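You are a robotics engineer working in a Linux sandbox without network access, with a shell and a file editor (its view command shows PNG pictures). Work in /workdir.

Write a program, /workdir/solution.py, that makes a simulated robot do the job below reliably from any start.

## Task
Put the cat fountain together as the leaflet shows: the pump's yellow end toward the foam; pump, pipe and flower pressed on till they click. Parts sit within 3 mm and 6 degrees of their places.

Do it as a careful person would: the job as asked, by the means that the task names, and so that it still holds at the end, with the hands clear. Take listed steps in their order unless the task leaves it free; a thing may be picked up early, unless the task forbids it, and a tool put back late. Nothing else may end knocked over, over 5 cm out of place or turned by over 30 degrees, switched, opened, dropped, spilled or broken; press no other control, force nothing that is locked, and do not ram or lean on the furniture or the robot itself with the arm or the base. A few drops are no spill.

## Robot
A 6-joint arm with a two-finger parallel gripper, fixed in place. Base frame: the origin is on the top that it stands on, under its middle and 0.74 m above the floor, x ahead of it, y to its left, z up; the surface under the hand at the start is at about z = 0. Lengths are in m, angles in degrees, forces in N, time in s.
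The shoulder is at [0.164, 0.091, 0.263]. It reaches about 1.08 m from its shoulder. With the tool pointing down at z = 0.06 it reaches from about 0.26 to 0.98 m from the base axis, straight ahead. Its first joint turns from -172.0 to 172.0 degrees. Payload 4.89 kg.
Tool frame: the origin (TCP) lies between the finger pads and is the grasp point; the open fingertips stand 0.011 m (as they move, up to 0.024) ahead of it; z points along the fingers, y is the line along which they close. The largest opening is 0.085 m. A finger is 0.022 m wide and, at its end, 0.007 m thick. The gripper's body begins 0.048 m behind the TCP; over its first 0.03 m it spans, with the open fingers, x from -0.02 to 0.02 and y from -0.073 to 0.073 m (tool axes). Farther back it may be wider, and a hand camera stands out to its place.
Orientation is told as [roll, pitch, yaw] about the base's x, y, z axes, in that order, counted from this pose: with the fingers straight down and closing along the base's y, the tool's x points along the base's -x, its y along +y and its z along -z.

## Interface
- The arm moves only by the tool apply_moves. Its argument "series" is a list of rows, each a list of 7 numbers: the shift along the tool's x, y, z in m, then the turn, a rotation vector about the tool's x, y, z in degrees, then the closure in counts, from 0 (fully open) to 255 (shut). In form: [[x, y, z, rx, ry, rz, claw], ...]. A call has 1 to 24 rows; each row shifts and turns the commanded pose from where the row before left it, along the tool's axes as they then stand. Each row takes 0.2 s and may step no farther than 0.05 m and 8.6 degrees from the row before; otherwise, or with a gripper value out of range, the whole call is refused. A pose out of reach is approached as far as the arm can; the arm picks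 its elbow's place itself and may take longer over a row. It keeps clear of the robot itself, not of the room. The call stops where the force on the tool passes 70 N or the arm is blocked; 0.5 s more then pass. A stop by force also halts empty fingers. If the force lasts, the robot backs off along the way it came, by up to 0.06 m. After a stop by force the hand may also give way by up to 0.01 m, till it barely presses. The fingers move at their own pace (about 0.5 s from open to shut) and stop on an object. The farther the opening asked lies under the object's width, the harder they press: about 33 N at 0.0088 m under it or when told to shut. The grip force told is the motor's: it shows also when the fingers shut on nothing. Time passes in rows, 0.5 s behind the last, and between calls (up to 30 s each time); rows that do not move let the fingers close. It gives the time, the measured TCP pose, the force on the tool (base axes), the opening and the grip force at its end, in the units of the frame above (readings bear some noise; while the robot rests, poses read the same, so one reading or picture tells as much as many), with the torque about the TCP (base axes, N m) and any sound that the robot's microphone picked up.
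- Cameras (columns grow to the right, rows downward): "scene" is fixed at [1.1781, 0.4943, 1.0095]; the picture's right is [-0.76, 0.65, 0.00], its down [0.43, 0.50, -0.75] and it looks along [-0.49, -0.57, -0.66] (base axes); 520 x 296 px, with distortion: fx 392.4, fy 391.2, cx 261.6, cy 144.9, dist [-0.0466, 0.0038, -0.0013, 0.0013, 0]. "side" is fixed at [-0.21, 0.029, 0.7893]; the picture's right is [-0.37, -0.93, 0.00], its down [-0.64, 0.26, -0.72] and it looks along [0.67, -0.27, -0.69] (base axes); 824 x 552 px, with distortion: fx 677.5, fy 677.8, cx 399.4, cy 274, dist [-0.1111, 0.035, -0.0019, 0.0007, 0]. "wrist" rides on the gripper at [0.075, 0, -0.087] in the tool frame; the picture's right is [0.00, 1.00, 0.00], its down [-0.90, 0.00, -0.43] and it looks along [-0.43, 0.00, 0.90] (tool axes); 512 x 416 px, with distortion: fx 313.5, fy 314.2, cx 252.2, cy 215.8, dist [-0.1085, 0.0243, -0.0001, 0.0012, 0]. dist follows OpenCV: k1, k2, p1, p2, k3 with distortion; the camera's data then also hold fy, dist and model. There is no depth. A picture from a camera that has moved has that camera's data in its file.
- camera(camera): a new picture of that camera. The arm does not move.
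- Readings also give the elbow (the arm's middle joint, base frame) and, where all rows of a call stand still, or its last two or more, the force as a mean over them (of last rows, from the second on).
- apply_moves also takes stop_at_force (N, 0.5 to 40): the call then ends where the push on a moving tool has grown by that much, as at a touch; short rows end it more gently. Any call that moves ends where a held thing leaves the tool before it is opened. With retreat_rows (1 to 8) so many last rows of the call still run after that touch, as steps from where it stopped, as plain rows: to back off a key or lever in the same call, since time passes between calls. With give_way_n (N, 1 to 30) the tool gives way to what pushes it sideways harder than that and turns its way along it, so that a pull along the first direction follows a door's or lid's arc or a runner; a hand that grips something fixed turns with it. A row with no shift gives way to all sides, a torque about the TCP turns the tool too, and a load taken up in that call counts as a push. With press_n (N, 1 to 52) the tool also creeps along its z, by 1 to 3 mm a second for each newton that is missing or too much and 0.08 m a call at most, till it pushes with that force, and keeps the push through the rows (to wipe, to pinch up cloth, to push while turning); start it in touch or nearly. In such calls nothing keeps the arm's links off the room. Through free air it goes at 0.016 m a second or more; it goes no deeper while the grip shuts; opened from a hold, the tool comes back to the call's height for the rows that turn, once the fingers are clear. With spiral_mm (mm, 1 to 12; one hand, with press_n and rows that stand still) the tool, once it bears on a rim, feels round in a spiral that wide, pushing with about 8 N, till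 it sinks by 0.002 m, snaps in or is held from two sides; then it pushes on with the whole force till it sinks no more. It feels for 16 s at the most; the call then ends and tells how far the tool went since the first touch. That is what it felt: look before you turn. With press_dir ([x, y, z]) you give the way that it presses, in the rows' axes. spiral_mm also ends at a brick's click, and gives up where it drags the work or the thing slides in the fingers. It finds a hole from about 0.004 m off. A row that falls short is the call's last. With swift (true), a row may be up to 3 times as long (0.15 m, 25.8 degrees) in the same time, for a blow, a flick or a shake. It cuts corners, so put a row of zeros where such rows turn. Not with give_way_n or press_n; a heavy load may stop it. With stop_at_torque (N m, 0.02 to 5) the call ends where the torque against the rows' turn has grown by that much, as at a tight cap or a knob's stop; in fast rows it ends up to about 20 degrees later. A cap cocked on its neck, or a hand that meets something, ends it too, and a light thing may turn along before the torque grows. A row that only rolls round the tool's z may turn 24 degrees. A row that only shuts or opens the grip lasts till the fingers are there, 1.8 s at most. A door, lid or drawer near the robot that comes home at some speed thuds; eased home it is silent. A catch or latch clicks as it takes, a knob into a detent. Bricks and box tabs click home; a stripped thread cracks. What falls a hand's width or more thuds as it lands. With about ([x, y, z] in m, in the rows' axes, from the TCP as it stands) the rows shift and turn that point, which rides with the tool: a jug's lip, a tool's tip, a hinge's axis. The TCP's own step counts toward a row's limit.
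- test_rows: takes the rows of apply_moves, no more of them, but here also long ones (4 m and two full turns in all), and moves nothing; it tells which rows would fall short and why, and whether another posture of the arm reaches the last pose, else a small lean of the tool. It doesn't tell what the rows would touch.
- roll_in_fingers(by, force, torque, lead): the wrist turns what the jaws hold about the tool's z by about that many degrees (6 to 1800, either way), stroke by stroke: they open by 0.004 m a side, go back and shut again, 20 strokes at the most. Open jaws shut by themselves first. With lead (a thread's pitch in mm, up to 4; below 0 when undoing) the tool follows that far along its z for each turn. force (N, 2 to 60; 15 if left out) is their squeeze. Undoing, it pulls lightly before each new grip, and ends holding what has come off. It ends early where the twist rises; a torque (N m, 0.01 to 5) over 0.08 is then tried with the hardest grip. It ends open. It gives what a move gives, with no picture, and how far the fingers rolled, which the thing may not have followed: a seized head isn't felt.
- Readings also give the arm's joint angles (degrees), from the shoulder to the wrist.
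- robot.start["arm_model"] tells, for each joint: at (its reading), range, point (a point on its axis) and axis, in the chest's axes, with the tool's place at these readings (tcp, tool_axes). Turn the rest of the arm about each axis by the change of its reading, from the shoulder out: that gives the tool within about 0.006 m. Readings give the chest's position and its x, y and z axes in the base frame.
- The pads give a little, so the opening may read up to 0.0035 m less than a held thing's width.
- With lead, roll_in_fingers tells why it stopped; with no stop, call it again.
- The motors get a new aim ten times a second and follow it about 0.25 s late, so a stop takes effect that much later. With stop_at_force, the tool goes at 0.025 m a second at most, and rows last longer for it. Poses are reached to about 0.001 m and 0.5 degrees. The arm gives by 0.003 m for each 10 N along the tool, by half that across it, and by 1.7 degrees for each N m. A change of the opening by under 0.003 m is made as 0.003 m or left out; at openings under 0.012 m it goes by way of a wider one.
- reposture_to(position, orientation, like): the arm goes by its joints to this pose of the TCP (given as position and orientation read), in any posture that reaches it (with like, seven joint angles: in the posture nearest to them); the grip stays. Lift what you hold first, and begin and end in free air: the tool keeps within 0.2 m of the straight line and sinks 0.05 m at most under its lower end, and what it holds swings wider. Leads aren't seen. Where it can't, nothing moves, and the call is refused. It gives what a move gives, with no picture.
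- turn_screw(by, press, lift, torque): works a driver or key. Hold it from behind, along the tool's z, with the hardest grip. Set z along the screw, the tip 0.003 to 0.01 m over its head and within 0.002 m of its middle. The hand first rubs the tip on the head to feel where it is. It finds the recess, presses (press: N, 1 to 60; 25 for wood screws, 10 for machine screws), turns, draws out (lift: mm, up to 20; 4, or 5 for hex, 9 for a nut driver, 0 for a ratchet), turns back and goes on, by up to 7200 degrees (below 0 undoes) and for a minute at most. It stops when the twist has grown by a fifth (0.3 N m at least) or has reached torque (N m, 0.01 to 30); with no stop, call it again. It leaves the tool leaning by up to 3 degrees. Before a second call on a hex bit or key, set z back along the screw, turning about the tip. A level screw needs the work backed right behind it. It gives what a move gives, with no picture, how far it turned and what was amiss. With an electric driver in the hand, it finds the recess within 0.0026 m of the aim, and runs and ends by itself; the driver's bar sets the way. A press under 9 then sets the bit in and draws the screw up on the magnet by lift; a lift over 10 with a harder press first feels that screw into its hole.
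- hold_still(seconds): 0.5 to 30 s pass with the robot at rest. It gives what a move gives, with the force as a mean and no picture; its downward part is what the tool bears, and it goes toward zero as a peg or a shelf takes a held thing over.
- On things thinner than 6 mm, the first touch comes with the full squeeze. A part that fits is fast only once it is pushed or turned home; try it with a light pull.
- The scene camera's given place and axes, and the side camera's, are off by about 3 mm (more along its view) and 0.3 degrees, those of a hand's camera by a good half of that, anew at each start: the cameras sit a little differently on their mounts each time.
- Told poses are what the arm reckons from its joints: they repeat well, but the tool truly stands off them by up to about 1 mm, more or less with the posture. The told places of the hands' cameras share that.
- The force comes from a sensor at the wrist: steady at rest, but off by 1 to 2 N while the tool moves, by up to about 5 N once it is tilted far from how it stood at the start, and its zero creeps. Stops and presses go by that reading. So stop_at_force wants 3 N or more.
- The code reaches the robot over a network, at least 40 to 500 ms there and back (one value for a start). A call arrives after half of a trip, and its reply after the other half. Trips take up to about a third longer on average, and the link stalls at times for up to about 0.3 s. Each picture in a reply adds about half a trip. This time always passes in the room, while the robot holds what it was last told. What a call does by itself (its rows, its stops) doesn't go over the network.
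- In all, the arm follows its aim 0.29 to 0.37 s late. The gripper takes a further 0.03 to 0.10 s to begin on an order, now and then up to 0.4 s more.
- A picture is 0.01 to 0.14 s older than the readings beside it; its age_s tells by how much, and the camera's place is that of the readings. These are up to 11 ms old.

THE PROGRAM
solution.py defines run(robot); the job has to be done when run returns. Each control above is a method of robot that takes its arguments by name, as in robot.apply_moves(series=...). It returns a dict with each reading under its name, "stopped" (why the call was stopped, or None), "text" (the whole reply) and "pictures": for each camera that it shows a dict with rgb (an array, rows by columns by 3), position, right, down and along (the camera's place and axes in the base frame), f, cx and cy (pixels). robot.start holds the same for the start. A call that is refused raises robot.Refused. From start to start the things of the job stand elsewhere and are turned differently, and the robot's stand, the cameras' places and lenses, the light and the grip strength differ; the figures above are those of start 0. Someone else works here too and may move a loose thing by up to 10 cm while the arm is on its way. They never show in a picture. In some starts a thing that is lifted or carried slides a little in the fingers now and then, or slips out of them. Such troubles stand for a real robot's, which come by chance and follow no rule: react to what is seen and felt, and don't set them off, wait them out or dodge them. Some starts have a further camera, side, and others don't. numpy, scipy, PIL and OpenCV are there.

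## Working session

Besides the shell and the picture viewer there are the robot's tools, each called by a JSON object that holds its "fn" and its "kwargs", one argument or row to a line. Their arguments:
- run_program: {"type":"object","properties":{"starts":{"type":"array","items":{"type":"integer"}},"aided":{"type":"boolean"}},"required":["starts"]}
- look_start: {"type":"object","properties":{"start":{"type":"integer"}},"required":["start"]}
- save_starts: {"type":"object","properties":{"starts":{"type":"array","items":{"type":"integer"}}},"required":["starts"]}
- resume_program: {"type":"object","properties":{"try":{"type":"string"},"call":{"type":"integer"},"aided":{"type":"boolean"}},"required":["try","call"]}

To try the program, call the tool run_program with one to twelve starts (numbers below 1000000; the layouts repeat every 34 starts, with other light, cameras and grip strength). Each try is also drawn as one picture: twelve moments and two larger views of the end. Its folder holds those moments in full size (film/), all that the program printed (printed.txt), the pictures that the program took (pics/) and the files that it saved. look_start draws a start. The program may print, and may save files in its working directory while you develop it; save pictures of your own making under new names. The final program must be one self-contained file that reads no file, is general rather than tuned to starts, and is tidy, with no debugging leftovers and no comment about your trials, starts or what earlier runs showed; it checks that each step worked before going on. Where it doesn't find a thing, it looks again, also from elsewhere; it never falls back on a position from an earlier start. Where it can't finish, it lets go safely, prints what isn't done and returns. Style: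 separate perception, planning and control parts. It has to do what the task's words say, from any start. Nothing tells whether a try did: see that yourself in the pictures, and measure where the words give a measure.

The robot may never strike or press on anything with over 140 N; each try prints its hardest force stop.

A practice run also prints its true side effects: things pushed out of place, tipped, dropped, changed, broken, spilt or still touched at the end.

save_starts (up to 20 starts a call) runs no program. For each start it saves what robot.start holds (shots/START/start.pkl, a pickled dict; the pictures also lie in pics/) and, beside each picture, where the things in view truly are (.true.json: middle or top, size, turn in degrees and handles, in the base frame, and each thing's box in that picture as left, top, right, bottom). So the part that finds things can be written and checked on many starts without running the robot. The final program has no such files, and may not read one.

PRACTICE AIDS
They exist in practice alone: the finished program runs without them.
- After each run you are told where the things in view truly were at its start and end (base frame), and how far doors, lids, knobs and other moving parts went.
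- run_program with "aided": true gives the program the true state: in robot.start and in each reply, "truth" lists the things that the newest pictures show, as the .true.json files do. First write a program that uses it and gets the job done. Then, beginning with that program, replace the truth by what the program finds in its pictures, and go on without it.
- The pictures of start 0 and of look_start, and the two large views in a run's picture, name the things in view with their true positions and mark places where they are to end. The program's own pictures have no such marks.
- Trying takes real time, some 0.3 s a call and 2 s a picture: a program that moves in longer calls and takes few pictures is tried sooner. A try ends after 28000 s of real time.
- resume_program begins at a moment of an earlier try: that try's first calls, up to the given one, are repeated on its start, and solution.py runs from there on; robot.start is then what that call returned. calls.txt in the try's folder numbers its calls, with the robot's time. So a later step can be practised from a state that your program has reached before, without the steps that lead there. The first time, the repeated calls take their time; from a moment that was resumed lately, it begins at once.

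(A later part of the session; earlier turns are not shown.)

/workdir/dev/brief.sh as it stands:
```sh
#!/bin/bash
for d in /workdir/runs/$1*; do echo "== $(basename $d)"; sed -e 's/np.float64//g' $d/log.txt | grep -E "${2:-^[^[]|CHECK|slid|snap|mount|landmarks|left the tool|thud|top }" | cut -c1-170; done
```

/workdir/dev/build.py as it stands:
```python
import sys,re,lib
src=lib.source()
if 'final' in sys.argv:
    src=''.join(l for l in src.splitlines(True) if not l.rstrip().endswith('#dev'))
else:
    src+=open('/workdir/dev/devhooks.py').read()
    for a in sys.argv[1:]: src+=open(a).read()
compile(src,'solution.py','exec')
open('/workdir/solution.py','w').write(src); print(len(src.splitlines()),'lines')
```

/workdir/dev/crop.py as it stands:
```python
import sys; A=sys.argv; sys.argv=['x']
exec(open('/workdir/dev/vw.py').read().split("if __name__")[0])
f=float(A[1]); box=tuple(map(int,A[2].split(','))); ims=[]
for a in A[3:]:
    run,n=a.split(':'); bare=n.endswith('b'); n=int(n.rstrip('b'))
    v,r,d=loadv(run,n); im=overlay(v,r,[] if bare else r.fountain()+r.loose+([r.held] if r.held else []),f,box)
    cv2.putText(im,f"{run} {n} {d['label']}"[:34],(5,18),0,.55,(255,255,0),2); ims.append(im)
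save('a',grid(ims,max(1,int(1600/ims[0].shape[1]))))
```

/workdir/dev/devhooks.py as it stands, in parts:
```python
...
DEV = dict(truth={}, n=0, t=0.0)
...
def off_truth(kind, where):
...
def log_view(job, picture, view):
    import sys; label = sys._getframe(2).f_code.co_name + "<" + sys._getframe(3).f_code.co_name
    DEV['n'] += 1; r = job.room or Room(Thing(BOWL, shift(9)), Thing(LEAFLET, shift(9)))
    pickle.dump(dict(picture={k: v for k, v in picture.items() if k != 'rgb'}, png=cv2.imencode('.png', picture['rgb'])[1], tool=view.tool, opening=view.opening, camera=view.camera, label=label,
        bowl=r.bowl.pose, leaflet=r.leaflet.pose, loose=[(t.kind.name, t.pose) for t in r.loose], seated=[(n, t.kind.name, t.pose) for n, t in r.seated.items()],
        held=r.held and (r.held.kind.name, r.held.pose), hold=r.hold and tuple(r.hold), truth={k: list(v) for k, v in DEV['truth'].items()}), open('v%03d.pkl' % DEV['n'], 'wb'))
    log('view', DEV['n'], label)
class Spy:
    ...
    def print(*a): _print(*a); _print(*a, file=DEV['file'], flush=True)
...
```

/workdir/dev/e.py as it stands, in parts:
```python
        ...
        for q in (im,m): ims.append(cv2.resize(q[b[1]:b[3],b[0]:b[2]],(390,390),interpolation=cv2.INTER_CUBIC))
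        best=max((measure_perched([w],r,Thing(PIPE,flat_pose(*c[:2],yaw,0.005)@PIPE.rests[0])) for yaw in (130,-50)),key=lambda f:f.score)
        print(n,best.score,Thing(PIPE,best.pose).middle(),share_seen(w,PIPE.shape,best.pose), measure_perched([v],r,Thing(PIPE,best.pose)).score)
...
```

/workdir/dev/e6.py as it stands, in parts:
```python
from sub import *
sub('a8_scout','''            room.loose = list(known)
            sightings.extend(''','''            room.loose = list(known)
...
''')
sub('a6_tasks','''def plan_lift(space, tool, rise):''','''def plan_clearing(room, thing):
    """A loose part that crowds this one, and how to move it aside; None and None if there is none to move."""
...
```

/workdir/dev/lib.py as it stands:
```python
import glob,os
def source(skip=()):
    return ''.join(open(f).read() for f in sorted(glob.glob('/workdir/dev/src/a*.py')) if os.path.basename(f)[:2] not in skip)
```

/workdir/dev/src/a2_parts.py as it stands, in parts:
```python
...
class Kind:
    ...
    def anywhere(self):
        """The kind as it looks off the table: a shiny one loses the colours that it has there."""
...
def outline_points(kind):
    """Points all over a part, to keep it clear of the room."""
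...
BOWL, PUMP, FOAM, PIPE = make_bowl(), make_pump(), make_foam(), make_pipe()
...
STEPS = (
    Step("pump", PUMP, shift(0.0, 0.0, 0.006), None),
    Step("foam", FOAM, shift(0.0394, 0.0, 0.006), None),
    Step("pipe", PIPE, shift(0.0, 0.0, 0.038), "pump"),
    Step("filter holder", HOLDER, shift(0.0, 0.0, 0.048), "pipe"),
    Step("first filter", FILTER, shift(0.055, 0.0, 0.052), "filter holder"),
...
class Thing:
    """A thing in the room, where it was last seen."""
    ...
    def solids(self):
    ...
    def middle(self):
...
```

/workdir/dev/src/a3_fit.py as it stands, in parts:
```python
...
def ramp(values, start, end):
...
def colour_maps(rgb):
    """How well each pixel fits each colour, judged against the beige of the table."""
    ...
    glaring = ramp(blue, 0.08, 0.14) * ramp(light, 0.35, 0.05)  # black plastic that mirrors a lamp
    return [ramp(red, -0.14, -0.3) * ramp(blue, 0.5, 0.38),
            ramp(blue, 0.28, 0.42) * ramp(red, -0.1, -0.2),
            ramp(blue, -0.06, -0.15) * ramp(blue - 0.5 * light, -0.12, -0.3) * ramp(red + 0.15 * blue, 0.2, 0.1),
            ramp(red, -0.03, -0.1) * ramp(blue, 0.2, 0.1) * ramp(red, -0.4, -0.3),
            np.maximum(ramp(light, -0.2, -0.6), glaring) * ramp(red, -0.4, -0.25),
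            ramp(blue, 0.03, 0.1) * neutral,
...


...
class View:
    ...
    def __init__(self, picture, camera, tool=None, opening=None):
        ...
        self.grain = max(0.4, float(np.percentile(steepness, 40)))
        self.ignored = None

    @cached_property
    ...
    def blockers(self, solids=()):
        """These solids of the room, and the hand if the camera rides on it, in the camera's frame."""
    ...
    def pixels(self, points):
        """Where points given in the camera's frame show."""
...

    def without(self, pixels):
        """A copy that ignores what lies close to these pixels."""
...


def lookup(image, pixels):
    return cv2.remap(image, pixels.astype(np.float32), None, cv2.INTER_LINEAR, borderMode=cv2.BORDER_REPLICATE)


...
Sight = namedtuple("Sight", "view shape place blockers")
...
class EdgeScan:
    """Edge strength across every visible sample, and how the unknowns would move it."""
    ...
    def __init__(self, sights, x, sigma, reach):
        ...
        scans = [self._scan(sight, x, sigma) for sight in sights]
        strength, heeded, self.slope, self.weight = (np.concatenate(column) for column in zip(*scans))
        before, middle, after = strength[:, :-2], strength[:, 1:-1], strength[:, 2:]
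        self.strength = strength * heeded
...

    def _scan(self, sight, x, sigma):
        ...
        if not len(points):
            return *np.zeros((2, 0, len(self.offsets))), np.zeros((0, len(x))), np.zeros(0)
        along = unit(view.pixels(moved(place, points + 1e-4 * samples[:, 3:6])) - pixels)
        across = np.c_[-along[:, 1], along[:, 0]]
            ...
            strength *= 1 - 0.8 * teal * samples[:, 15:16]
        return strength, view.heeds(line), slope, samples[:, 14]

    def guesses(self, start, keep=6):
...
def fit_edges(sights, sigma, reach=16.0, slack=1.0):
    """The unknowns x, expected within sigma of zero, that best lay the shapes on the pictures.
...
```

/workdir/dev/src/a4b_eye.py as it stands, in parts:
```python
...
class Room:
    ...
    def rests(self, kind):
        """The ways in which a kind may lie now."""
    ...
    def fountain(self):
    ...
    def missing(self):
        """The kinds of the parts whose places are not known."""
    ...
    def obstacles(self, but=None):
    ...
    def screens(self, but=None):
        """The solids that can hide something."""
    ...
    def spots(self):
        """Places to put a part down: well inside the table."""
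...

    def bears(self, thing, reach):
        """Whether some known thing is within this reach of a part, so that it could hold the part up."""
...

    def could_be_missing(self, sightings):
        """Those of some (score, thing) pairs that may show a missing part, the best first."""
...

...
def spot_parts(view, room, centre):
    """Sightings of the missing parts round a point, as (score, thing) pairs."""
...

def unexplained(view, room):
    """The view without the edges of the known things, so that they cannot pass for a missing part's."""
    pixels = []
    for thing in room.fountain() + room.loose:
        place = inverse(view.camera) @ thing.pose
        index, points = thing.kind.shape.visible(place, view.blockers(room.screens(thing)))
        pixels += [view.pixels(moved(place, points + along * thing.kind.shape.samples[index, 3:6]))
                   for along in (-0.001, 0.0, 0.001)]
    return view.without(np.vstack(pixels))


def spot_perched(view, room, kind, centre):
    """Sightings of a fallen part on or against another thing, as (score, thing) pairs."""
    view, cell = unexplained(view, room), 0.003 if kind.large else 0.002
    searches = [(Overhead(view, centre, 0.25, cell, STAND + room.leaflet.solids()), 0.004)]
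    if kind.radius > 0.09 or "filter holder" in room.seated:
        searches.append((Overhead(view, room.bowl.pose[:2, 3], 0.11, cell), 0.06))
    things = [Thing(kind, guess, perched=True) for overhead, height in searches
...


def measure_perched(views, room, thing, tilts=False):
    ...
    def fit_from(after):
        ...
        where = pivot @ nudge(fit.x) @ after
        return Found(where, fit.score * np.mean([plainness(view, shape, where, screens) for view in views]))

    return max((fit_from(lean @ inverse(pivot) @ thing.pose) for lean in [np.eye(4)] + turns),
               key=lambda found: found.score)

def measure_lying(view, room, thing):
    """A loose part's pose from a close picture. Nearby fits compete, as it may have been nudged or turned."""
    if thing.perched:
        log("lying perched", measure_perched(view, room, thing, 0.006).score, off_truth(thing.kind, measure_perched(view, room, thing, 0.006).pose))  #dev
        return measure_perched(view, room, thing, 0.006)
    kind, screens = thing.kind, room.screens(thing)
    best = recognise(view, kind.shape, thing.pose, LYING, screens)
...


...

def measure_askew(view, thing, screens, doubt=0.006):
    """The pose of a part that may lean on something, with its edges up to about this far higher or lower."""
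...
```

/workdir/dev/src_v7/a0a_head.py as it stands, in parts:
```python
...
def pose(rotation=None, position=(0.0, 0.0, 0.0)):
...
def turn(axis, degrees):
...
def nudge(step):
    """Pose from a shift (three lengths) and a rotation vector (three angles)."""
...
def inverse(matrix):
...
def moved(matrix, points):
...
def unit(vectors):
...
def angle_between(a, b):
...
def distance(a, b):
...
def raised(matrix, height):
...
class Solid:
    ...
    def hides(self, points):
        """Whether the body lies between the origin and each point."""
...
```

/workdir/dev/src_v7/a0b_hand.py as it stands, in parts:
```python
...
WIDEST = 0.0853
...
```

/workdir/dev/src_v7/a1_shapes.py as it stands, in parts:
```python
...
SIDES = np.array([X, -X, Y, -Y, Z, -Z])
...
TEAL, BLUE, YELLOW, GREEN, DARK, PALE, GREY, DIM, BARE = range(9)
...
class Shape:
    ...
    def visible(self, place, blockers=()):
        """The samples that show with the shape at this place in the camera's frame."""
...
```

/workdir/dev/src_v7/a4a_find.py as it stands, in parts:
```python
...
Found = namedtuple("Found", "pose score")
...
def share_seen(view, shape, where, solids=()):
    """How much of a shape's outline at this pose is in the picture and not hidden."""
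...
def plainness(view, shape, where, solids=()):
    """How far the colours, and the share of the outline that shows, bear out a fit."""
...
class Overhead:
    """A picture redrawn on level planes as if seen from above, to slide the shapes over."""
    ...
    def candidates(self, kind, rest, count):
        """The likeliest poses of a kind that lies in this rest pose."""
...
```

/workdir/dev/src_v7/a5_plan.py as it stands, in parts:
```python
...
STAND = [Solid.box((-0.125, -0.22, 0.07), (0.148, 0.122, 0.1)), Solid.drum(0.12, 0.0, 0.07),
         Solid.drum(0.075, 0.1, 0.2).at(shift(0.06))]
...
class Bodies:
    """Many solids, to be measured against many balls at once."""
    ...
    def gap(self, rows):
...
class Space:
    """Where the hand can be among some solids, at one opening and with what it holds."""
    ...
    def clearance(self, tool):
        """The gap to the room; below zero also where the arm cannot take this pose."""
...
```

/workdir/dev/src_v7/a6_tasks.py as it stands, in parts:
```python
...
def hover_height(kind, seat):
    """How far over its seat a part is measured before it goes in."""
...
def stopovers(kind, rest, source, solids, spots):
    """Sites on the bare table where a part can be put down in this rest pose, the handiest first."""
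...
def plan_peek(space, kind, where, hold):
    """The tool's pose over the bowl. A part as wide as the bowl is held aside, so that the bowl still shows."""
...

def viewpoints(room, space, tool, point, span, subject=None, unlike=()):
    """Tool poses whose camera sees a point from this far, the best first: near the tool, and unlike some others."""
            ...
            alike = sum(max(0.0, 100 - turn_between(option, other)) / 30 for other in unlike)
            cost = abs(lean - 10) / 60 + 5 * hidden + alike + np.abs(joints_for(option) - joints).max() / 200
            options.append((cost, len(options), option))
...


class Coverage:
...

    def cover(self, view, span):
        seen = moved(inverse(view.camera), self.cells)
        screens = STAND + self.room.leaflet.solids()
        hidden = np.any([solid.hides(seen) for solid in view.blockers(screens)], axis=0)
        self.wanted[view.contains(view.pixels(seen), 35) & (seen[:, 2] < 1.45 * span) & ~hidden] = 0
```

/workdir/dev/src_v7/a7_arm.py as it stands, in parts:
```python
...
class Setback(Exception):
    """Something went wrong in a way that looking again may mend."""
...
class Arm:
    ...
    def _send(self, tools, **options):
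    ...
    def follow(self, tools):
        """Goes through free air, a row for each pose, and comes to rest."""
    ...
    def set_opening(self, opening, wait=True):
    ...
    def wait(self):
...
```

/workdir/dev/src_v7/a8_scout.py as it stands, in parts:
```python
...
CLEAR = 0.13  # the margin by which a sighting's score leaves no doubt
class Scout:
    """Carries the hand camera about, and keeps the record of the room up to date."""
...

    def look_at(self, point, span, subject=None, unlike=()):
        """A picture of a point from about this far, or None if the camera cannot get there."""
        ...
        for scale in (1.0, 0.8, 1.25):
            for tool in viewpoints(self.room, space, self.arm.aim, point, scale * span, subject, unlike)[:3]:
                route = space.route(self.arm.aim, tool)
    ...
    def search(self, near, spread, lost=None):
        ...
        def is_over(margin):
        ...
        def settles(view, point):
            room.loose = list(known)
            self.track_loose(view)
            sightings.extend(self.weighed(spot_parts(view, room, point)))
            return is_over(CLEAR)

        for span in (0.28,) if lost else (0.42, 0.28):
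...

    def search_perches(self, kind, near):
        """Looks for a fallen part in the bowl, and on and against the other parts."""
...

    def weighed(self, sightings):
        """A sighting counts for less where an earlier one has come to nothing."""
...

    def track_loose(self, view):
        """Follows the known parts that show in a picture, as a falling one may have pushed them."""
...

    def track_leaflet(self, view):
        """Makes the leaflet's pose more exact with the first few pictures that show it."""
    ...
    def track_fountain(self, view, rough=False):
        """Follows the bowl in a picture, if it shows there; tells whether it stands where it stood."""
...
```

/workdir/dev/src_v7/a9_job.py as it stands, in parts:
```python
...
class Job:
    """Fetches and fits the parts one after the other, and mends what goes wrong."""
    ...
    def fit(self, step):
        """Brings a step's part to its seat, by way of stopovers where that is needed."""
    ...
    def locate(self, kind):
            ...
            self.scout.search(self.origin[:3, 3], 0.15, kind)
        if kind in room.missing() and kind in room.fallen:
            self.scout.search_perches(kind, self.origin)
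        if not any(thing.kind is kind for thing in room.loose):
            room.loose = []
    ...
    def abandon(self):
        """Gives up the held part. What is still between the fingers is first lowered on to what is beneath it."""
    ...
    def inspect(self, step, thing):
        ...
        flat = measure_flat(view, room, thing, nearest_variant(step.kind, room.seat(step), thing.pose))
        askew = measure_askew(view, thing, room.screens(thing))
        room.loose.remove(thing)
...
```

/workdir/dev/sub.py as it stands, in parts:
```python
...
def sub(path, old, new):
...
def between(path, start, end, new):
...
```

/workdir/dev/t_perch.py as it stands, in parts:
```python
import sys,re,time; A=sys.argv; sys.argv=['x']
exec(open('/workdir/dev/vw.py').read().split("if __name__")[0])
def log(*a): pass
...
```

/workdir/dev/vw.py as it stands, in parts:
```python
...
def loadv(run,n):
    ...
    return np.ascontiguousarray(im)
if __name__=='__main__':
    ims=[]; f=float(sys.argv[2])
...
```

View /workdir/dev/a.png

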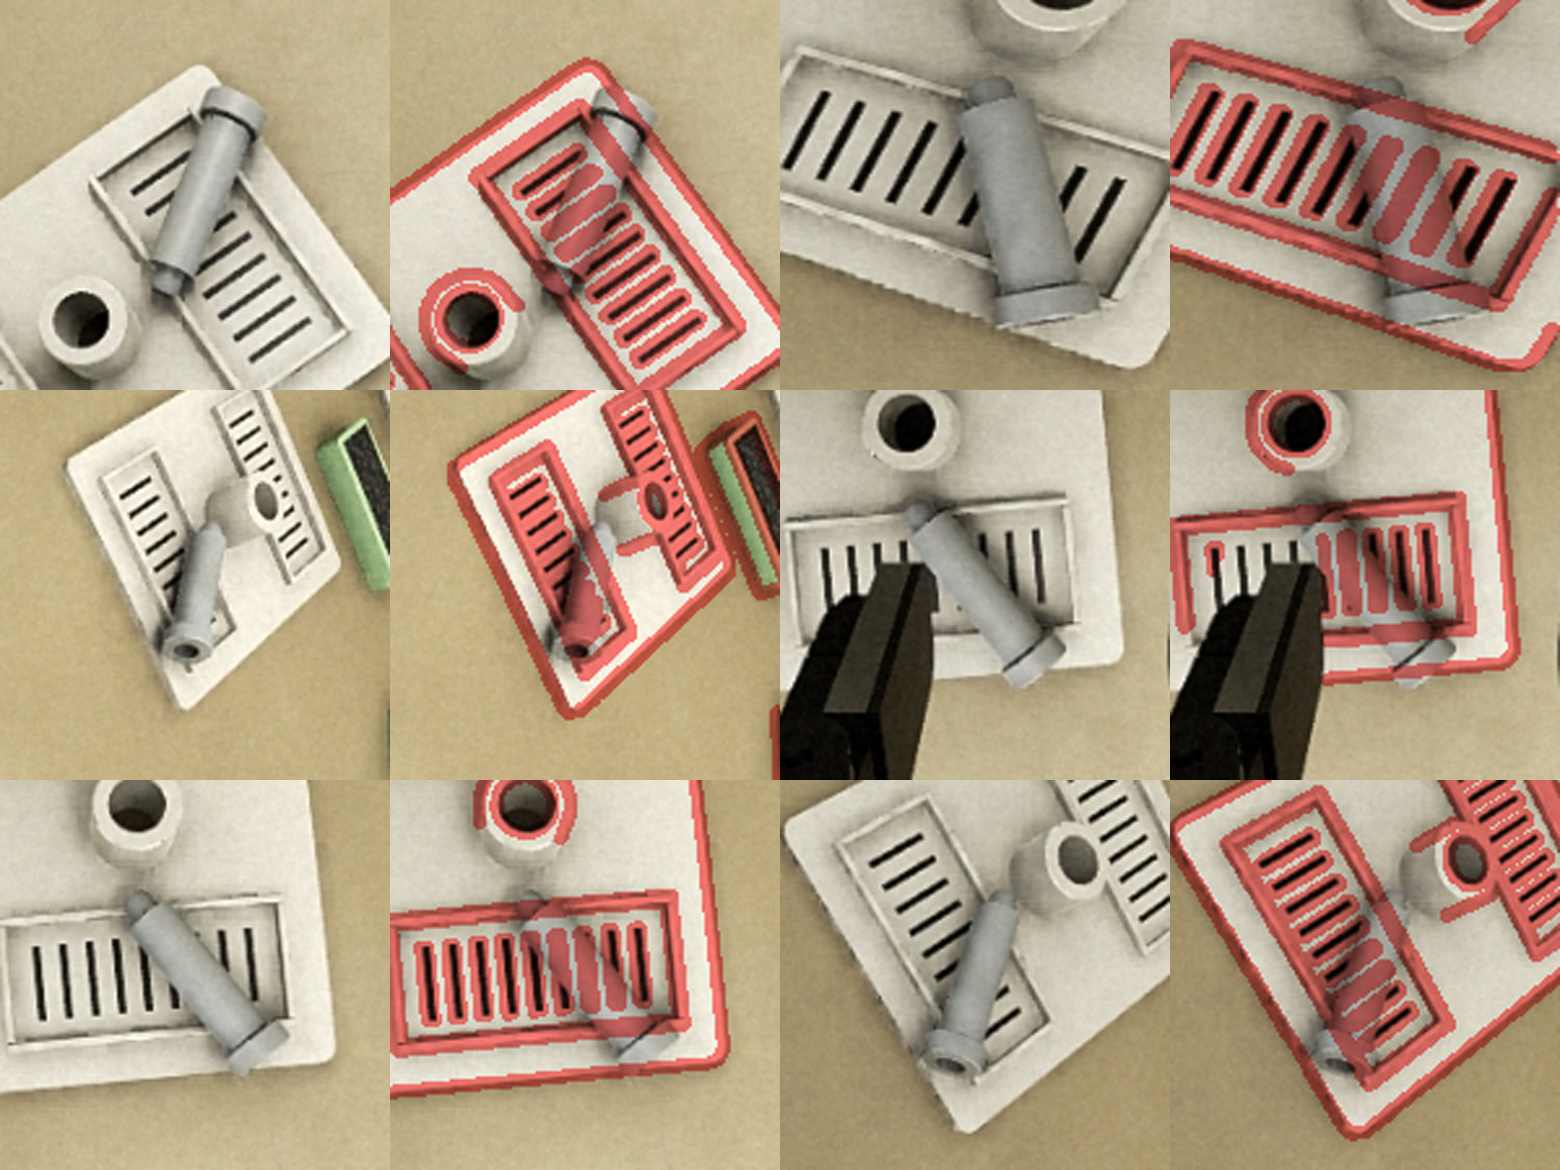

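```bash
cd /workdir/dev; cat > e1.py <<'E'
from sub import *
sub('a3_fit','''        self.ignored = None
''','''        self.explained, self.ignored = np.zeros((0, 3)), None
''')
between('a3_fit','    def without(self, pixels):','\n\ndef lookup','''    def without(self, points):
        """A copy that ignores what shows close to these points of the camera's frame."""
        view, away = copy.copy(self), np.ones(self.rgb.shape[:2], bool)
        at = np.rint(self.pixels(points)).astype(int)
        away[at[:, 1], at[:, 0]] = False
        view.explained, view.ignored = points, ndimage.distance_transform_edt(away) < 3
        return view
''')
sub('a3_fit','''        strength, heeded, self.slope, self.weight = (np.concatenate(column) for column in zip(*scans))
''','''        strength, heeded, self.slope, self.weight, self.points = (np.concatenate(column) for column in zip(*scans))
''')
sub('a3_fit','''np.zeros((0, len(x))), np.zeros(0)
''','''np.zeros((0, len(x))), np.zeros(0), points
''')
sub('a3_fit','''slope, samples[:, 14]
''','''slope, samples[:, 14], moved(place, points)
''')
sub('a3_fit','''    return [ramp(red, -0.14, -0.3) * ramp(blue, 0.5, 0.38),''','''    green = ramp(red, -0.03, -0.1) * ramp(blue, 0.2, 0.1) * ramp(red, -0.4, -0.3)
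    yellow = ramp(blue, -0.06, -0.15) * ramp(blue - 0.5 * light, -0.12, -0.3) * ramp(red + 0.15 * blue, 0.2, 0.1)
    return [ramp(red, -0.14, -0.3) * ramp(blue, 0.5, 0.38),''')
between('a3_fit','''            ramp(blue, -0.06, -0.15) * ramp(blue - 0.5''','''            np.maximum(ramp(light''','''            yellow * (1 - 0.7 * green),
            green,
''')
between('a4b_eye','def unexplained(','def spot_perched','''def unexplained(view, room):
    """The view without those edges of the known things that show, so that they cannot pass for a missing part's."""
    sights = [Sight(view, thing.kind.shape, lambda x, thing=thing: inverse(view.camera) @ thing.pose,
                    view.blockers(room.screens(thing))) for thing in room.fountain() + room.loose]
    scan = EdgeScan(sights, np.zeros(1), np.ones(1), 2.5)
    return view.without(scan.points[scan.peaks.max(axis=1) > 0.4])


def contradiction(view, shape, where):
    """How many explained edges show where the shape would hide them, for each edge of its own."""
    place = inverse(view.camera) @ where
    behind = view.explained + 0.012 * unit(view.explained)
    hidden = np.any([solid.at(place, -0.002).hides(behind) for solid in shape.solids], axis=0)
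    return hidden.sum() / max(1, len(shape.visible(place)[0]))


''')
sub('a4b_eye','''        return Found(where, fit.score * np.mean([plainness(view, shape, where, screens) for view in views]))
''','''        return Found(where, fit.score * np.mean([plainness(view, shape, where, screens)
                                                 / (1 + 8 * contradiction(view, shape, where)) for view in views]))
''')
E
python3 e1.py; sed -i 's/for yaw in (130,-50))/for yaw in range(0,360,15))/' e.py; python3 e.py
(OMP_NUM_THREADS=1 python3 t_perch.py 20 0 2 > h1.txt 2>&1 &); OMP_NUM_THREADS=1 python3 t_perch.py 36 1 3 > h2.txt 2>&1; sleep 20; cat h1.txt h2.txt | awk '/^031|VIS/ || /\[\(0\.[3-9]/'
```

```text
50 0.27300919110816957 [ 0.3  -0.74  0.01] 0.45739910313901344 0.5199192381860176
77 0.37477952525102115 [ 0.3  -0.74  0.02] 0.6965174129353234 0.46619529049876895
82 0.2141254440961387 [ 0.3  -0.74  0.02] 0.5707070707070707 0.3894273996837647
86 0.4097693007005921 [ 0.3  -0.74  0.02] 0.6296296296296297 0.43651067958545736
101 0.25170614394814367 [ 0.3  -0.74  0.02] 0.4943181818181818 0.4017676713183075
113 0.2536211335108867 [ 0.3  -0.74  0.02] 0.5904761904761905 0.3609349172690075
133 0.19041023113704833 [ 0.32 -0.72  0.02] 0.49047619047619045 0.3426730236360721
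144 0.3411876743467746 [ 0.3  -0.74  0.02] 0.6504854368932039 0.4453316781670398
146 0.385299083529737 [ 0.3  -0.74  0.02] 0.5388127853881278 0.4770274630550328
031_87 pump [ 0.21 -0.5   0.03]
13 VIS 2.9 [(0.67, 11, -6, 81), (0.65, 9, -11, 81), (0.47, 4, -9, 18), (0.39, 6, -1, 97)]
14 VIS 2.7 [(0.43, 3, -7, 21), (0.38, 5, -2, 79), (0.33, 8, -6, 78), (0.3, 4, -11, 89)]
20 VIS 2.1 [(0.18, 349, -6, 67), (0.13, 347, -10, 82), (0.06, 355, -9, 66), (0.05, 341, 4, 100)]
29     1.8 [(0.73, 4, -9, 15), (0.51, 3, -7, 99), (0.26, 9, -3, 93), (0.22, 3, -12, 74)]
30     1.9 [(0.35, 267, -12, 106), (0.33, 265, -5, 106), (0.26, 270, -11, 103), (0.13, 271, -6, 84)]
32     2.0 [(0.42, 381, -8, 75), (0.19, 378, -7, 98), (0.17, 374, -9, 87), (0.02, 354, 2, 88)]
031_89 dish [ 0.58 -0.26  0.05]
85 VIS 6.8 [(0.52, 3, -2, 33), (0.5, 2, -10, 32), (0.44, 5, -14, 29), (0.27, 10, -45, 11)]
86 VIS 4.6 [(0.45, 9, -19, 24), (0.42, 6, -15, 18), (0.4, 10, 18, 34), (0.39, 10, -14, 19)]
87 VIS 4.7 [(0.72, 3, -4, 33), (0.69, 3, -4, 31), (0.63, 5, -7, 30), (0.36, 14, 25, 39)]
103 VIS 6.4 [(0.1, 145, -34, 8), (0.07, 65, -20, 9), (0.05, 80, -8, 24), (0.05, 167, -36, 7)]
108 VIS 10.6 [(0.18, 98, -36, 5), (0.15, 158, 23, 8), (0.14, 150, 78, 33), (0.12, 125, 51, 18)]
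031_88 pump [ 0.36 -0.34  0.03]
11 VIS 3.5 [(0.68, 6, -5, 84), (0.64, 5, -5, 3), (0.56, 5, -6, 105), (0.53, 4, -5, 88)]
12 VIS 3.3 [(0.55, 3, -6, 3), (0.51, 2, -14, 89), (0.41, 7, -11, 81), (0.41, 5, -2, 90)]
15     2.6 [(0.36, 180, -7, 85), (0.3, 110, -7, 84), (0.12, 188, -7, 108), (0.11, 179, -8, 108)]
35 VIS 1.9 [(0.52, 4, -8, 4), (0.47, 3, -11, 108), (0.42, 4, -9, 112), (0.36, 3, -6, 88)]
36 VIS 1.9 [(0.47, 3, -11, 20), (0.46, 8, -10, 94), (0.45, 2, -9, 111), (0.41, 4, -14, 87)]
44     0.9 [(0.31, 528, -9, 89)]
031_90 pipe [ 0.31 -0.73  0.02]
50 VIS 1.1 [(0.19, 190, -5, 68), (0.18, 187, 1, 74), (0.12, 64, 8, 22), (0.09, 173, -3, 95)]
57     1.1 [(0.33, 350, -1, 93), (0.17, 531, -7, 108), (0.17, 380, 16, 4), (0.15, 539, 14, 17)]
62     0.8 [(0.32, 395, -2, 81)]
65     1.2 [(0.32, 205, 2, 83), (0.21, 190, 3, 107), (0.2, 220, 15, 8), (0.19, 202, 4, 73)]
66     1.2 [(0.31, 521, -2, 90), (0.26, 534, -4, 82), (0.26, 558, 15, 19), (0.2, 538, -5, 112)]
73     1.1 [(0.32, 65, 16, 3), (0.16, 225, 1, 96), (0.09, 166, 11, 16), (0.09, 183, 14, 20)]
77 VIS 1.2 [(0.19, 277, 1, 94), (0.15, 308, 0, 83), (0.14, 38, 17, 36), (0.12, 265, -3, 78)]
82 VIS 1.2 [(0.12, 74, 3, 91), (0.1, 47, 6, 95), (0.08, 36, 15, 24), (0.07, 75, 15, 4)]
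```

```bash
cd /workdir/dev; cat > e.py <<'E'
import sys; sys.argv=['x']
exec(open('/workdir/dev/vw.py').read().split("if __name__")[0])
def log(*a): pass
c=np.array([0.303, -0.737, 0.016])
sh=copy.copy(PIPE.shape); sh.spots=[(DIM,PIPE.shape.spots[0][1],SIDES)]; PD=replace(PIPE,shape=sh)
sh=copy.copy(PIPE.shape); sh.spots=[(GREY,PIPE.shape.spots[0][1],SIDES)]; PG=replace(PIPE,shape=sh)
for n in (50,77,82,86,101,113,133,144,146):
    v,r,d=loadv('031_90',n); r.loose=[t for t in r.loose if t.kind is not PIPE]; w=unexplained(v,r); out=[]
    for view in (v,w):
      for centre,half in ((c,0.25),((0.364,-0.709),0.14)):
        o=Overhead(view,centre,half,0.002,STAND+r.leaflet.solids())
        for k in (PIPE.anywhere,PD,PG):
            C=o.candidates(k,raised(PIPE.rests[0],0.004),40)
            out.append(next((i for i,p in enumerate(C) if np.linalg.norm(Thing(PIPE,p).middle()[:2]-c[:2])<0.009),None))
    print(n,out)
E
python3 e.py
```

```text
50 [None, None, None, None, None, 20, None, None, None, 14, 14, 14]
77 [14, 6, 3, 10, 7, 3, 6, 1, 0, 8, 1, 1]
82 [None, None, None, None, 26, 17, 7, 5, 5, 4, 5, 5]
86 [38, None, 20, 24, 9, 7, 6, 27, None, None, 4, 0]
101 [None, 21, 15, 27, 15, 12, 18, 12, 8, 16, 0, 0]
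113 [None, None, None, None, None, None, None, None, None, None, None, None]
133 [20, None, None, 10, None, None, None, None, None, 25, None, None]
144 [None, None, None, None, 16, None, 19, 8, 3, None, 1, 0]
146 [None, None, None, 29, None, None, None, None, None, 12, 6, 3]
```

```bash
cd /workdir/dev; cat > e1.py <<'E'
from sub import *
between('a4b_eye','def spot_perched(','def measure_lying(','''def spot_perched(view, room, kind, centre, half_width):
    """Sightings of a fallen part on or against another thing, as (score, thing) pairs."""
    cell = 0.003 if kind.large else 0.002
    searches = [(Overhead(view, centre, half_width, cell, STAND + room.leaflet.solids()), 0.006)]
    if kind.radius > 0.09 or "filter holder" in room.seated:
        searches.append((Overhead(view, room.bowl.pose[:2, 3], 0.11, cell), 0.06))
    things = [Thing(kind, guess, perched=True) for overhead, height in searches
              for rest in room.rests(kind) + kind.leans
              for guess in overhead.candidates(kind.anywhere, raised(rest, height), 3)]
    things = [thing for thing in things if room.gap_round(thing) < 0.02]
    rough = sorted((measure_perched([view], room, thing, restarts=False) for thing in things), key=lambda f: -f.score)
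    found = [measure_perched([view], room, Thing(kind, where)) for where, _ in rough[:5]]
    log("perched", [(round(float(s), 2), off_truth(kind, p), round(p[2, 3] * 1e3), round(angle_between(p[:3, 2], Z))) for p, s in found if s > 0.15])  #dev
    return [(score, Thing(kind, where, perched=True)) for where, score in found]


def measure_perched(views, room, thing, doubt=0.016, restarts=True):
    """As measure_askew, but the score also counts the colours, and what the part shows and hides."""
    shape, screens = thing.kind.anywhere.shape, STAND + room.leaflet.solids()
    screens += room.bowl.solids() if thing.middle()[2] < 0.05 else []
    where, score = measure_askew(views, thing, screens, doubt, restarts)
    return Found(where, score * np.mean([plainness(view, shape, where, screens)
                                         / (1 + 8 * contradiction(view, shape, where)) for view in views]))


''')
between('a4b_eye','def measure_askew(',None,'''def measure_askew(views, thing, screens, doubt=0.006, restarts=True):
    """The pose of a part that may lean on something, with its edges up to about this far higher or lower."""
    pivot, lean = pose(position=thing.middle()), min(20.0, np.degrees(doubt / thing.kind.radius))
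    level_axes = thing.pose[:3, np.argsort(np.abs(thing.pose[2, :3]))[:2]].T

    def fit_from(tilted):
        after = tilted @ inverse(pivot) @ thing.pose
        sights = [Sight(view, thing.kind.shape, lambda x, eye=inverse(view.camera): eye @ pivot @ nudge(x) @ after,
                        view.blockers(screens)) for view in views]
        fit = fit_edges(sights, (0.003, 0.003, doubt / 3, lean / 3, lean / 3, 4.0), 16.0, 1.3)
        return Found(pivot @ nudge(fit.x) @ after, fit.score)

    tilts = [np.eye(4)] + [turn(axis, angle) for axis in level_axes for angle in (lean, -lean) if restarts]
    return max(map(fit_from, tilts), key=lambda found: found.score)


''')
between('a4b_eye','''        log("lying perched"''','''    kind, screens = thing.kind, room.screens(thing)''','''        log("lying perched", measure_perched([view], room, thing, 0.006).score, off_truth(thing.kind, measure_perched([view], room, thing, 0.006).pose))  #dev
        return measure_perched([view], room, thing, 0.006)
''')
between('a4b_eye','    def bears(','    def could_be_missing','''    def gap_round(self, thing):
        """How near a part is to the nearest other known thing; below zero if it would lie in it."""
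        points = moved(thing.pose, outline_points(thing.kind))
        others = [solid for other in self.fountain() + self.loose if other is not thing for solid in other.solids()]
        return Bodies(others).gap(np.c_[points, np.zeros(len(points))])

''')
sub('a9_job','measure_askew(view, thing, room.screens(thing))','measure_askew([view], thing, room.screens(thing))')
sub('a9_job','''        if kind in room.missing() and kind in room.fallen:
            self.scout.search_perches(kind, self.origin)
''','')
between('a8_scout','    def search_perches(','    def weighed(','''    def find_perched(self, view, kind, point):
        """Follows up the best sighting of a fallen part on or against another thing; tells whether it was true."""
        room = self.room
        sightings = self.weighed(spot_perched(unexplained(view, room), room, kind, point, 0.25))
        score, thing = max(sightings, key=lambda sighting: sighting[0], default=(0.0, None))
        if score < 0.25:
            return False
        views = []
        for _ in range(3):
            if view := self.look_at(thing.middle(), 0.2 + kind.radius, None, [other.tool for other in views], 25):
                self.track_known(view)
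                views.append(unexplained(view, room))
                sightings += spot_perched(views[-1], room, kind, thing.middle(), 0.04 + kind.radius)
        guesses = [guess for _, guess in sorted(sightings, key=lambda sighting: -sighting[0])[:10] if len(views) > 1]
        found = sorted((measure_perched(views, room, guess) for guess in guesses), key=lambda found: -found.score)
        log("examined", [(round(float(s), 2), off_truth(kind, p), round(p[2, 3] * 1e3), round(angle_between(p[:3, 2], Z)), round(room.gap_round(Thing(kind, p)) * 1e3)) for p, s in found[:5]])  #dev
        for where, score in found:
            if score > 0.3 and -0.005 < room.gap_round(Thing(kind, where)) < 0.02:
                room.loose.append(Thing(kind, where, perched=True))
                return True
        self.phantoms.append(thing)
        return False

''')
sub('a8_scout','''            self.track_loose(view)
            sightings.extend(self.weighed(spot_parts(view, room, point)))
            return is_over(CLEAR)
''','''            if lost:
                self.track_known(view)
            sightings.extend(self.weighed(spot_parts(view, room, point)))
            return is_over(CLEAR) or lost in room.fallen and self.find_perched(view, lost, point)
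''')
between('a8_scout','    def track_loose(','    def track_leaflet','''    def track_known(self, view):
        """Follows the known things that show in a picture, as a falling part may have pushed them."""
        room = self.room
        for thing in room.loose:
            if share_seen(view, thing.kind.shape, thing.pose, room.screens(thing)) > 0.5:
                found = measure_lying(view, room, thing)
                if found.score > thing.kind.plain + (CLEAR if distance(found.pose, thing.pose) > 0.015 else 0.0):
                    thing.pose = found.pose
        if share_seen(view, BOWL.shape, room.bowl.pose, room.screens(room.bowl)) > 0.5:
            self.track_fountain(view)

''')
sub('a8_scout','def look_at(self, point, span, subject=None, unlike=()):','def look_at(self, point, span, subject=None, unlike=(), slant=10):')
sub('a8_scout','scale * span, subject, unlike)[:3]','scale * span, subject, unlike, slant)[:3]')
sub('a6_tasks','def viewpoints(room, space, tool, point, span, subject=None, unlike=()):','def viewpoints(room, space, tool, point, span, subject, unlike, slant):')
sub('a6_tasks','cost = abs(lean - 10) / 60 +','cost = abs(lean - slant) / 60 +')
sub('a6_tasks','''    def cover(self, view, span):
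        seen = moved(inverse(view.camera), self.cells)
        screens = STAND + self.room.leaflet.solids()
''','''    def cover(self, view, span):
        seen = moved(inverse(view.camera), self.cells)
        screens = STAND + self.room.leaflet.solids() + (self.room.bowl.solids() if self.room.fallen else [])
''')
E
python3 e1.py; python3 build.py
cat > stress.py <<'E'


# ---- stress harness
_insert = Job.insert
ST = dict(rng=None, n={}, t0=None, kind=None)
class Abort(Exception): pass
def stress_insert(self, step, planned):
    arm, room, scout, kind = self.arm, self.room, self.scout, step.kind
    if ST['rng'] is None:
        ST['rng'] = np.random.default_rng(int(abs(room.bowl.pose[0, 3]) * 1e7) + SEED)
        ST['modes'] = MODES(ST['rng']) if callable(MODES) else MODES
        log('DROP plan', ST['modes'])
    rng, n = ST['rng'], ST['n'].get(step.name, 0)
    modes = ST['modes'].get(step.name, '')
    if ST['t0']: print('recovered', step.name, 'after', round(DEV['t'] - ST['t0']))
    ST['t0'] = None
    if n >= len(modes):
        return _insert(self, step, planned)
    ST['n'][step.name] = n + 1
    space = scout.space()
    if modes[n] == 'r':
        goal = plan_peek(space, kind, raised(planned, hover_height(kind, planned)), room.hold)
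        route = space.route(arm.aim, goal)
        k = max(1, int(len(route) * rng.uniform(*SHARE)))
        while k > 22:
            arm.follow(route[:k - 12]); route = route[k - 12:]; k = 12
        arm._send(route[:k])
    elif modes[n] in 'pb':
        others = [t for t in room.loose]
        for i in range(400):
            w = np.array([t.kind.radius + kind.radius for t in others]) ** 2
            perch = room.bowl if modes[n] == 'b' or not others else others[rng.choice(len(others), p=w / w.sum())]
            pts = outline_points(perch.kind); lim = np.abs(pts[:, :2]).max(axis=0) + 0.3 * kind.radius
            spot = moved(perch.pose, (*rng.uniform(-lim, lim), 0))[:2]
            held = arm.tool @ inverse(room.hold.tool)
            if perch is room.bowl: held = between(held, planned, rng.uniform(0.5, 1.0))
            where = turn(Z, rng.uniform(-40, 40)) @ pose(held[:3, :3]); where[:2, 3] = spot - moved(where, outline_points(kind).mean(axis=0))[:2]
            where = raised(where, 0.07 - moved(where, outline_points(kind))[:, 2].min())
            while where[2, 3] < 0.2 and space.clearance(where @ room.hold.tool) < 0.02: where = raised(where, 0.005)
            tool = where @ room.hold.tool
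            if where[2, 3] < 0.2 and (route := space.route(arm.aim, tool)):
                arm.follow(route); log('DROP over', perch.kind.name); break
    else:
        sites = stopovers(kind, kind.rests[0], room.held.pose, room.obstacles(), room.spots())[:40]
        pts = outline_points(kind)
        for i in range(4000):
            spot = sites[rng.integers(len(sites))].where[:2, 3]
            R = Rotation.random(random_state=rng).as_matrix()
            if R[2, 2] > (-0.3 if modes[n] == 'f' else 0.5) + i / 4000: continue
            where = pose(R, (*spot, 0.0)); where[:3, 3] -= moved(where, pts.mean(axis=0)) - (*spot, 0)
            where = raised(where, rng.uniform(0.02, 0.08) - moved(where, pts)[:, 2].min())
            tool = where @ room.hold.tool
            if space.clearance(tool) > 0.012 and Space(room.obstacles(), WIDEST).clearance(tool) > 0.012:
                route = space.route(arm.aim, tool)
                if route:
                    arm.follow(route); break
    held = arm.tool @ inverse(room.hold.tool)
    log('DROP', step.name, modes[n], held[:3, 3], angle_between(held[:3, 2], Z), 'from bowl', (inverse(room.bowl.pose) @ held)[:2, 3])
    arm.set_opening(min(WIDEST, room.hold.width + 0.02))
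    arm.wait()
    room.held.pose = self.origin = held
    self.abandon()
    ST.update(t0=DEV['t'], kind=kind, scout=scout, n0=DEV['n'], at=held[:3, 3])
    raise Setback("stress drop")
Job.insert = stress_insert
_shoot = Scout.shoot
def shoot(self):
    if ST['t0'] and DEV['n'] - ST['n0'] > CAP and not self.room.held:
        ST['t0'] = None; tools = []
        c = np.array(min(DEV['truth'][ST['kind'].name][:2], key=lambda t: np.linalg.norm(np.array(t['centre']) - ST['at']))['centre'])
        log('DROP failed', c)
        for _ in range(3):
            if v := self.look_at(c, 0.2 + ST['kind'].radius, None, tools, 25): tools.append(v.tool)
        raise Abort()
    return _shoot(self)
Scout.shoot = shoot
_run2 = run
def run(robot):
    try: _run2(robot)
    except Abort: print('ABORTED')
Job.ATTEMPTS = 14
E
sed -i 's/label = sys._getframe(2).f_code.co_name + "<" + sys._getframe(3).f_code.co_name/o = int(sys._getframe(2).f_code.co_name == "shoot"); label = sys._getframe(2 + o).f_code.co_name + "<" + sys._getframe(3 + o).f_code.co_name/' devhooks.py
cat > st_b.py <<'E'
SEED=1; SHARE=(0.15,0.85); CAP=24
MODES={'pump':'pb','foam':'pb','pipe':'pb','filter holder':'pb','first filter':'pb','second filter':'b','dish':'b','flower':'b'}
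E
sed -i 's/S=sorted(spot_perched(v,r,k,\(.*\)),key/S=sorted(spot_perched(unexplained(v,r),r,k,\1,0.25),key/' t_perch.py; python3 t_perch.py 2 0 1 2 3; python3 build.py stress.py st_b.py
```

```text
2354 lines
031_87 pump [ 0.21 -0.5   0.03]
13 VIS 2.0 [(0.69, 9, -9, 82), (0.5, 4, -8, 17), (0.49, 4, -11, 114), (0.32, 6, 2, 95), (0.17, 4, -8, 68)]
14 VIS 1.9 [(0.44, 4, -5, 20), (0.09, 12, 3, 64), (0.08, 13, -4, 117), (0.06, 6, -3, 100), (0.04, 19, -10, 67)]
031_88 pump [ 0.36 -0.34  0.03]
11 VIS 1.9 [(0.69, 6, -3, 83), (0.65, 6, -5, 74), (0.62, 5, -4, 3), (0.56, 3, -2, 107), (0.54, 3, -4, 92)]
12 VIS 1.9 [(0.56, 4, -3, 4), (0.5, 3, -13, 89), (0.44, 4, -9, 100), (0.43, 10, 3, 91), (0.41, 6, 2, 89)]
031_89 dish [ 0.58 -0.26  0.05]
85 VIS 6.1 [(0.52, 3, -7, 32), (0.5, 2, -9, 32), (0.33, 8, -17, 28), (0.29, 7, -42, 10), (0.24, 5, -9, 17)]
86 VIS 4.5 [(0.62, 2, -1, 34), (0.52, 4, -11, 30), (0.49, 6, -19, 29), (0.43, 2, -1, 26), (0.3, 13, 23, 27)]
031_90 pipe [ 0.31 -0.73  0.02]
49     1.1 [(0.13, 147, 15, 33), (0.09, 167, 14, 64), (0.08, 167, 5, 77), (0.07, 19, 17, 2), (0.06, 182, 25, 7)]
50 VIS 1.1 [(0.2, 35, 20, 9), (0.18, 189, -3, 68), (0.18, 186, 3, 75), (0.11, 172, -1, 96), (0.09, 121, 16, 15)]
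2437 lines
```

{"fn": "run_program", "kwargs": {
  "starts": [91],
  "aided": true
}}

```text
start 91: the program ran to its end; ended at 549 s after 224 calls; force stops 0; side effects: none; picture: runs/032_start91/film.png
truly, at the start (base frame, m): fountain bowl middle [0.621, 0.421, 0.035], turned 64.0 degrees; foam strainer middle [0.861, 0.324, 0.014], turned 111.0 degrees; filter holder middle [0.448, 0.226, 0.015], turned -28.0 degrees; carbon filter middle [0.586, 0.067, 0.008], turned 32.0 degrees; carbon filter middle [0.471, -0.09, 0.008], turned 153.0 degrees; drinking dish middle [0.69, 0.181, 0.017], turned 44.0 degrees; fountain pump middle [0.956, 0.389, 0.02], turned -129.0 degrees; riser pipe middle [0.343, -0.171, 0.011], turned 178.0 degrees; flower spout middle [0.274, 0.192, 0.014], turned 156.0 degrees; leaflet middle [0.824, -0.049, 0.133], turned -133.0 degrees
truly, at the end (base frame, m): fountain bowl middle [0.621, 0.421, 0.035], turned 64.0 degrees; foam strainer middle [0.625, 0.503, 0.015], turned 84.0 degrees; filter holder middle [0.449, 0.226, 0.015], turned -28.0 degrees; carbon filter middle [0.586, 0.067, 0.008], turned 32.0 degrees; carbon filter middle [0.471, -0.09, 0.008], turned 153.0 degrees; drinking dish middle [0.69, 0.181, 0.017], turned 44.0 degrees; fountain pump middle [0.621, 0.421, 0.026], turned 64.0 degrees; riser pipe middle [0.343, -0.171, 0.011], turned 178.0 degrees; flower spout middle [0.274, 0.192, 0.014], turned 156.0 degrees; ribbed drying mat middle [1.025, 0.502, 0.003], turned -134.0 degrees
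pump: stress drop
recovered pump after 49
pump: stress drop
pump: the fingers did not close on the part
pump: the part has been moved
recovered pump after 77
foam: stress drop
recovered foam after 60
foam: stress drop
foam: there is no way to take the part there
foam: there is no way to take the part there
foam: there is no way to take the part there
foam: there is no way to take the part there
foam: there is no way to take the part there
foam: there is no way to take the part there
ABORTED
```

```bash
cd /workdir/dev; ./brief.sh 032 "DROP|examined|CLEARING|PLAN|^[^[]|gripped"
```

```text
== 032_start91
[49] PLAN pump True 0.8 19.98 20.0
[68] gripped 0.04 0.04 27.6
[70] DROP plan {'pump': 'pb', 'foam': 'pb', 'pipe': 'pb', 'filter holder': 'pb', 'first filter': 'pb', 'second filter': 'b', 'dish': 'b', 'flower': 'b'}
[74] DROP over dish
[74] DROP pump p [0.72 0.25 0.07] 0.21 from bowl [-0.11 -0.17]
pump: stress drop
[101] examined [(0.59, '0.3,-0.2,0', 9, 1, 0), (0.59, '0.3,-0.2,0', 9, 1, 0), (0.59, '0.3,-0.2,0', 9, 1, 0), (0.41, '14.7,-4.2,-90', 24, 93, -3), (0.4, '-13.6,3.3,90', 23
[101] PLAN pump True 0.21 0.9 0.0
[124] gripped 0.04 0.04 27.0
recovered pump after 49
[133] DROP over bowl
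[133] DROP pump b [0.66 0.41 0.09] 1.19 from bowl [ 0.01 -0.04]
pump: stress drop
[165] examined [(0.56, '-2.9,2.3,0', 11, 11, 2), (0.56, '-3.0,2.3,0', 11, 11, 2), (0.56, '-3.0,2.4,0', 11, 11, 2), (0.56, '-2.9,2.3,0', 11, 11, 2), (0.34, '-11.8,10.8,-90
[165] PLAN pump True 0.77 9.07 20.0
[188] gripped 0.05 0.05 27.8
pump: the fingers did not close on the part
[191] PLAN pump True 0.9 14.99 5.0
pump: the part has been moved
[199] PLAN pump True 0.94 17.15 25.0
[210] gripped 0.05 0.05 27.5
recovered pump after 77
[248] PLAN foam True 0.23 0.01 0.0
[262] gripped 0.03 0.04 12.9
[269] DROP over holder
[269] DROP foam p [0.38 0.28 0.07] 0.09 from bowl [-0.24  0.16]
foam: stress drop
[275] PLAN foam False 4.48 55.0 35.0
[296] gripped 0.03 0.04 12.0
[318] PLAN foam True 0.3 0.0 0.0
[331] gripped 0.03 0.04 12.0
recovered foam after 60
[336] DROP over bowl
[336] DROP foam b [0.58 0.49 0.09] 0.18 from bowl [0.05 0.07]
foam: stress drop
[364] examined [(0.62, '-2.2,-13.3,-0', 14, 88, -1), (0.62, '-2.2,-13.3,-0', 14, 88, -1), (0.61, '-2.2,-13.2,0', 14, 88, -1), (0.61, '-2.2,-13.2,0', 14, 88, -1), (0.6, '1
foam: there is no way to take the part there
[395] examined [(0.62, '-1.5,-13.3,-0', 15, 87, 2), (0.62, '-1.5,-13.3,-0', 15, 87, 1), (0.62, '-2.2,-12.9,-0', 13, 85, -2), (0.62, '-2.2,-12.9,-0', 13, 85, -2), (0.61, '
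foam: there is no way to take the part there
[425] examined [(0.62, '-2.1,-13.4,-0', 14, 87, -1), (0.62, '-2.1,-13.4,-0', 14, 87, -1), (0.62, '1.7,14.2,179', 16, 91, 2), (0.62, '1.7,14.2,179', 16, 91, 2), (0.61, '-2
foam: there is no way to take the part there
[459] examined [(0.56, '-1.8,-13.4,-1', 14, 87, 1), (0.56, '-1.8,-13.4,-1', 14, 87, 1), (0.56, '-1.8,-13.5,-2', 15, 88, 0), (0.56, '-1.8,-13.5,-2', 15, 88, 0), (0.55, '1.
foam: there is no way to take the part there
[488] examined [(0.57, '1.5,14.5,179', 17, 96, 0), (0.57, '1.5,14.5,179', 17, 96, 0), (0.57, '1.8,14.3,179', 16, 93, 2), (0.57, '1.8,14.3,179', 16, 93, 2), (0.57, '-1.6,-
foam: there is no way to take the part there
[519] examined [(0.62, '-1.7,-13.4,-1', 14, 87, 1), (0.62, '-1.7,-13.4,-1', 14, 87, 1), (0.62, '-1.7,-13.4,-0', 15, 88, 2), (0.62, '-1.7,-13.4,-0', 15, 88, 2), (0.61, '1.
foam: there is no way to take the part there
[531] DROP failed [0.62 0.5  0.01]
ABORTED
```

```bash
cd /workdir/dev; cat > st_b.py <<'E'
SEED=1; SHARE=(0.15,0.85); CAP=16
def MODES(rng):
    first = int(rng.integers(2, 6))
    return {s.name: ('pb' if i < 5 else 'b') for i, s in enumerate(STEPS) if i >= first}
E
python3 build.py stress.py st_b.py; python3 crop.py 1.0 0,0,512,416 032_91:$(ls /workdir/runs/032_start91/v*.pkl | tail -1 | sed -E 's/.*v0*([0-9]+).pkl/\1/')b
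```

```text
2439 lines
```

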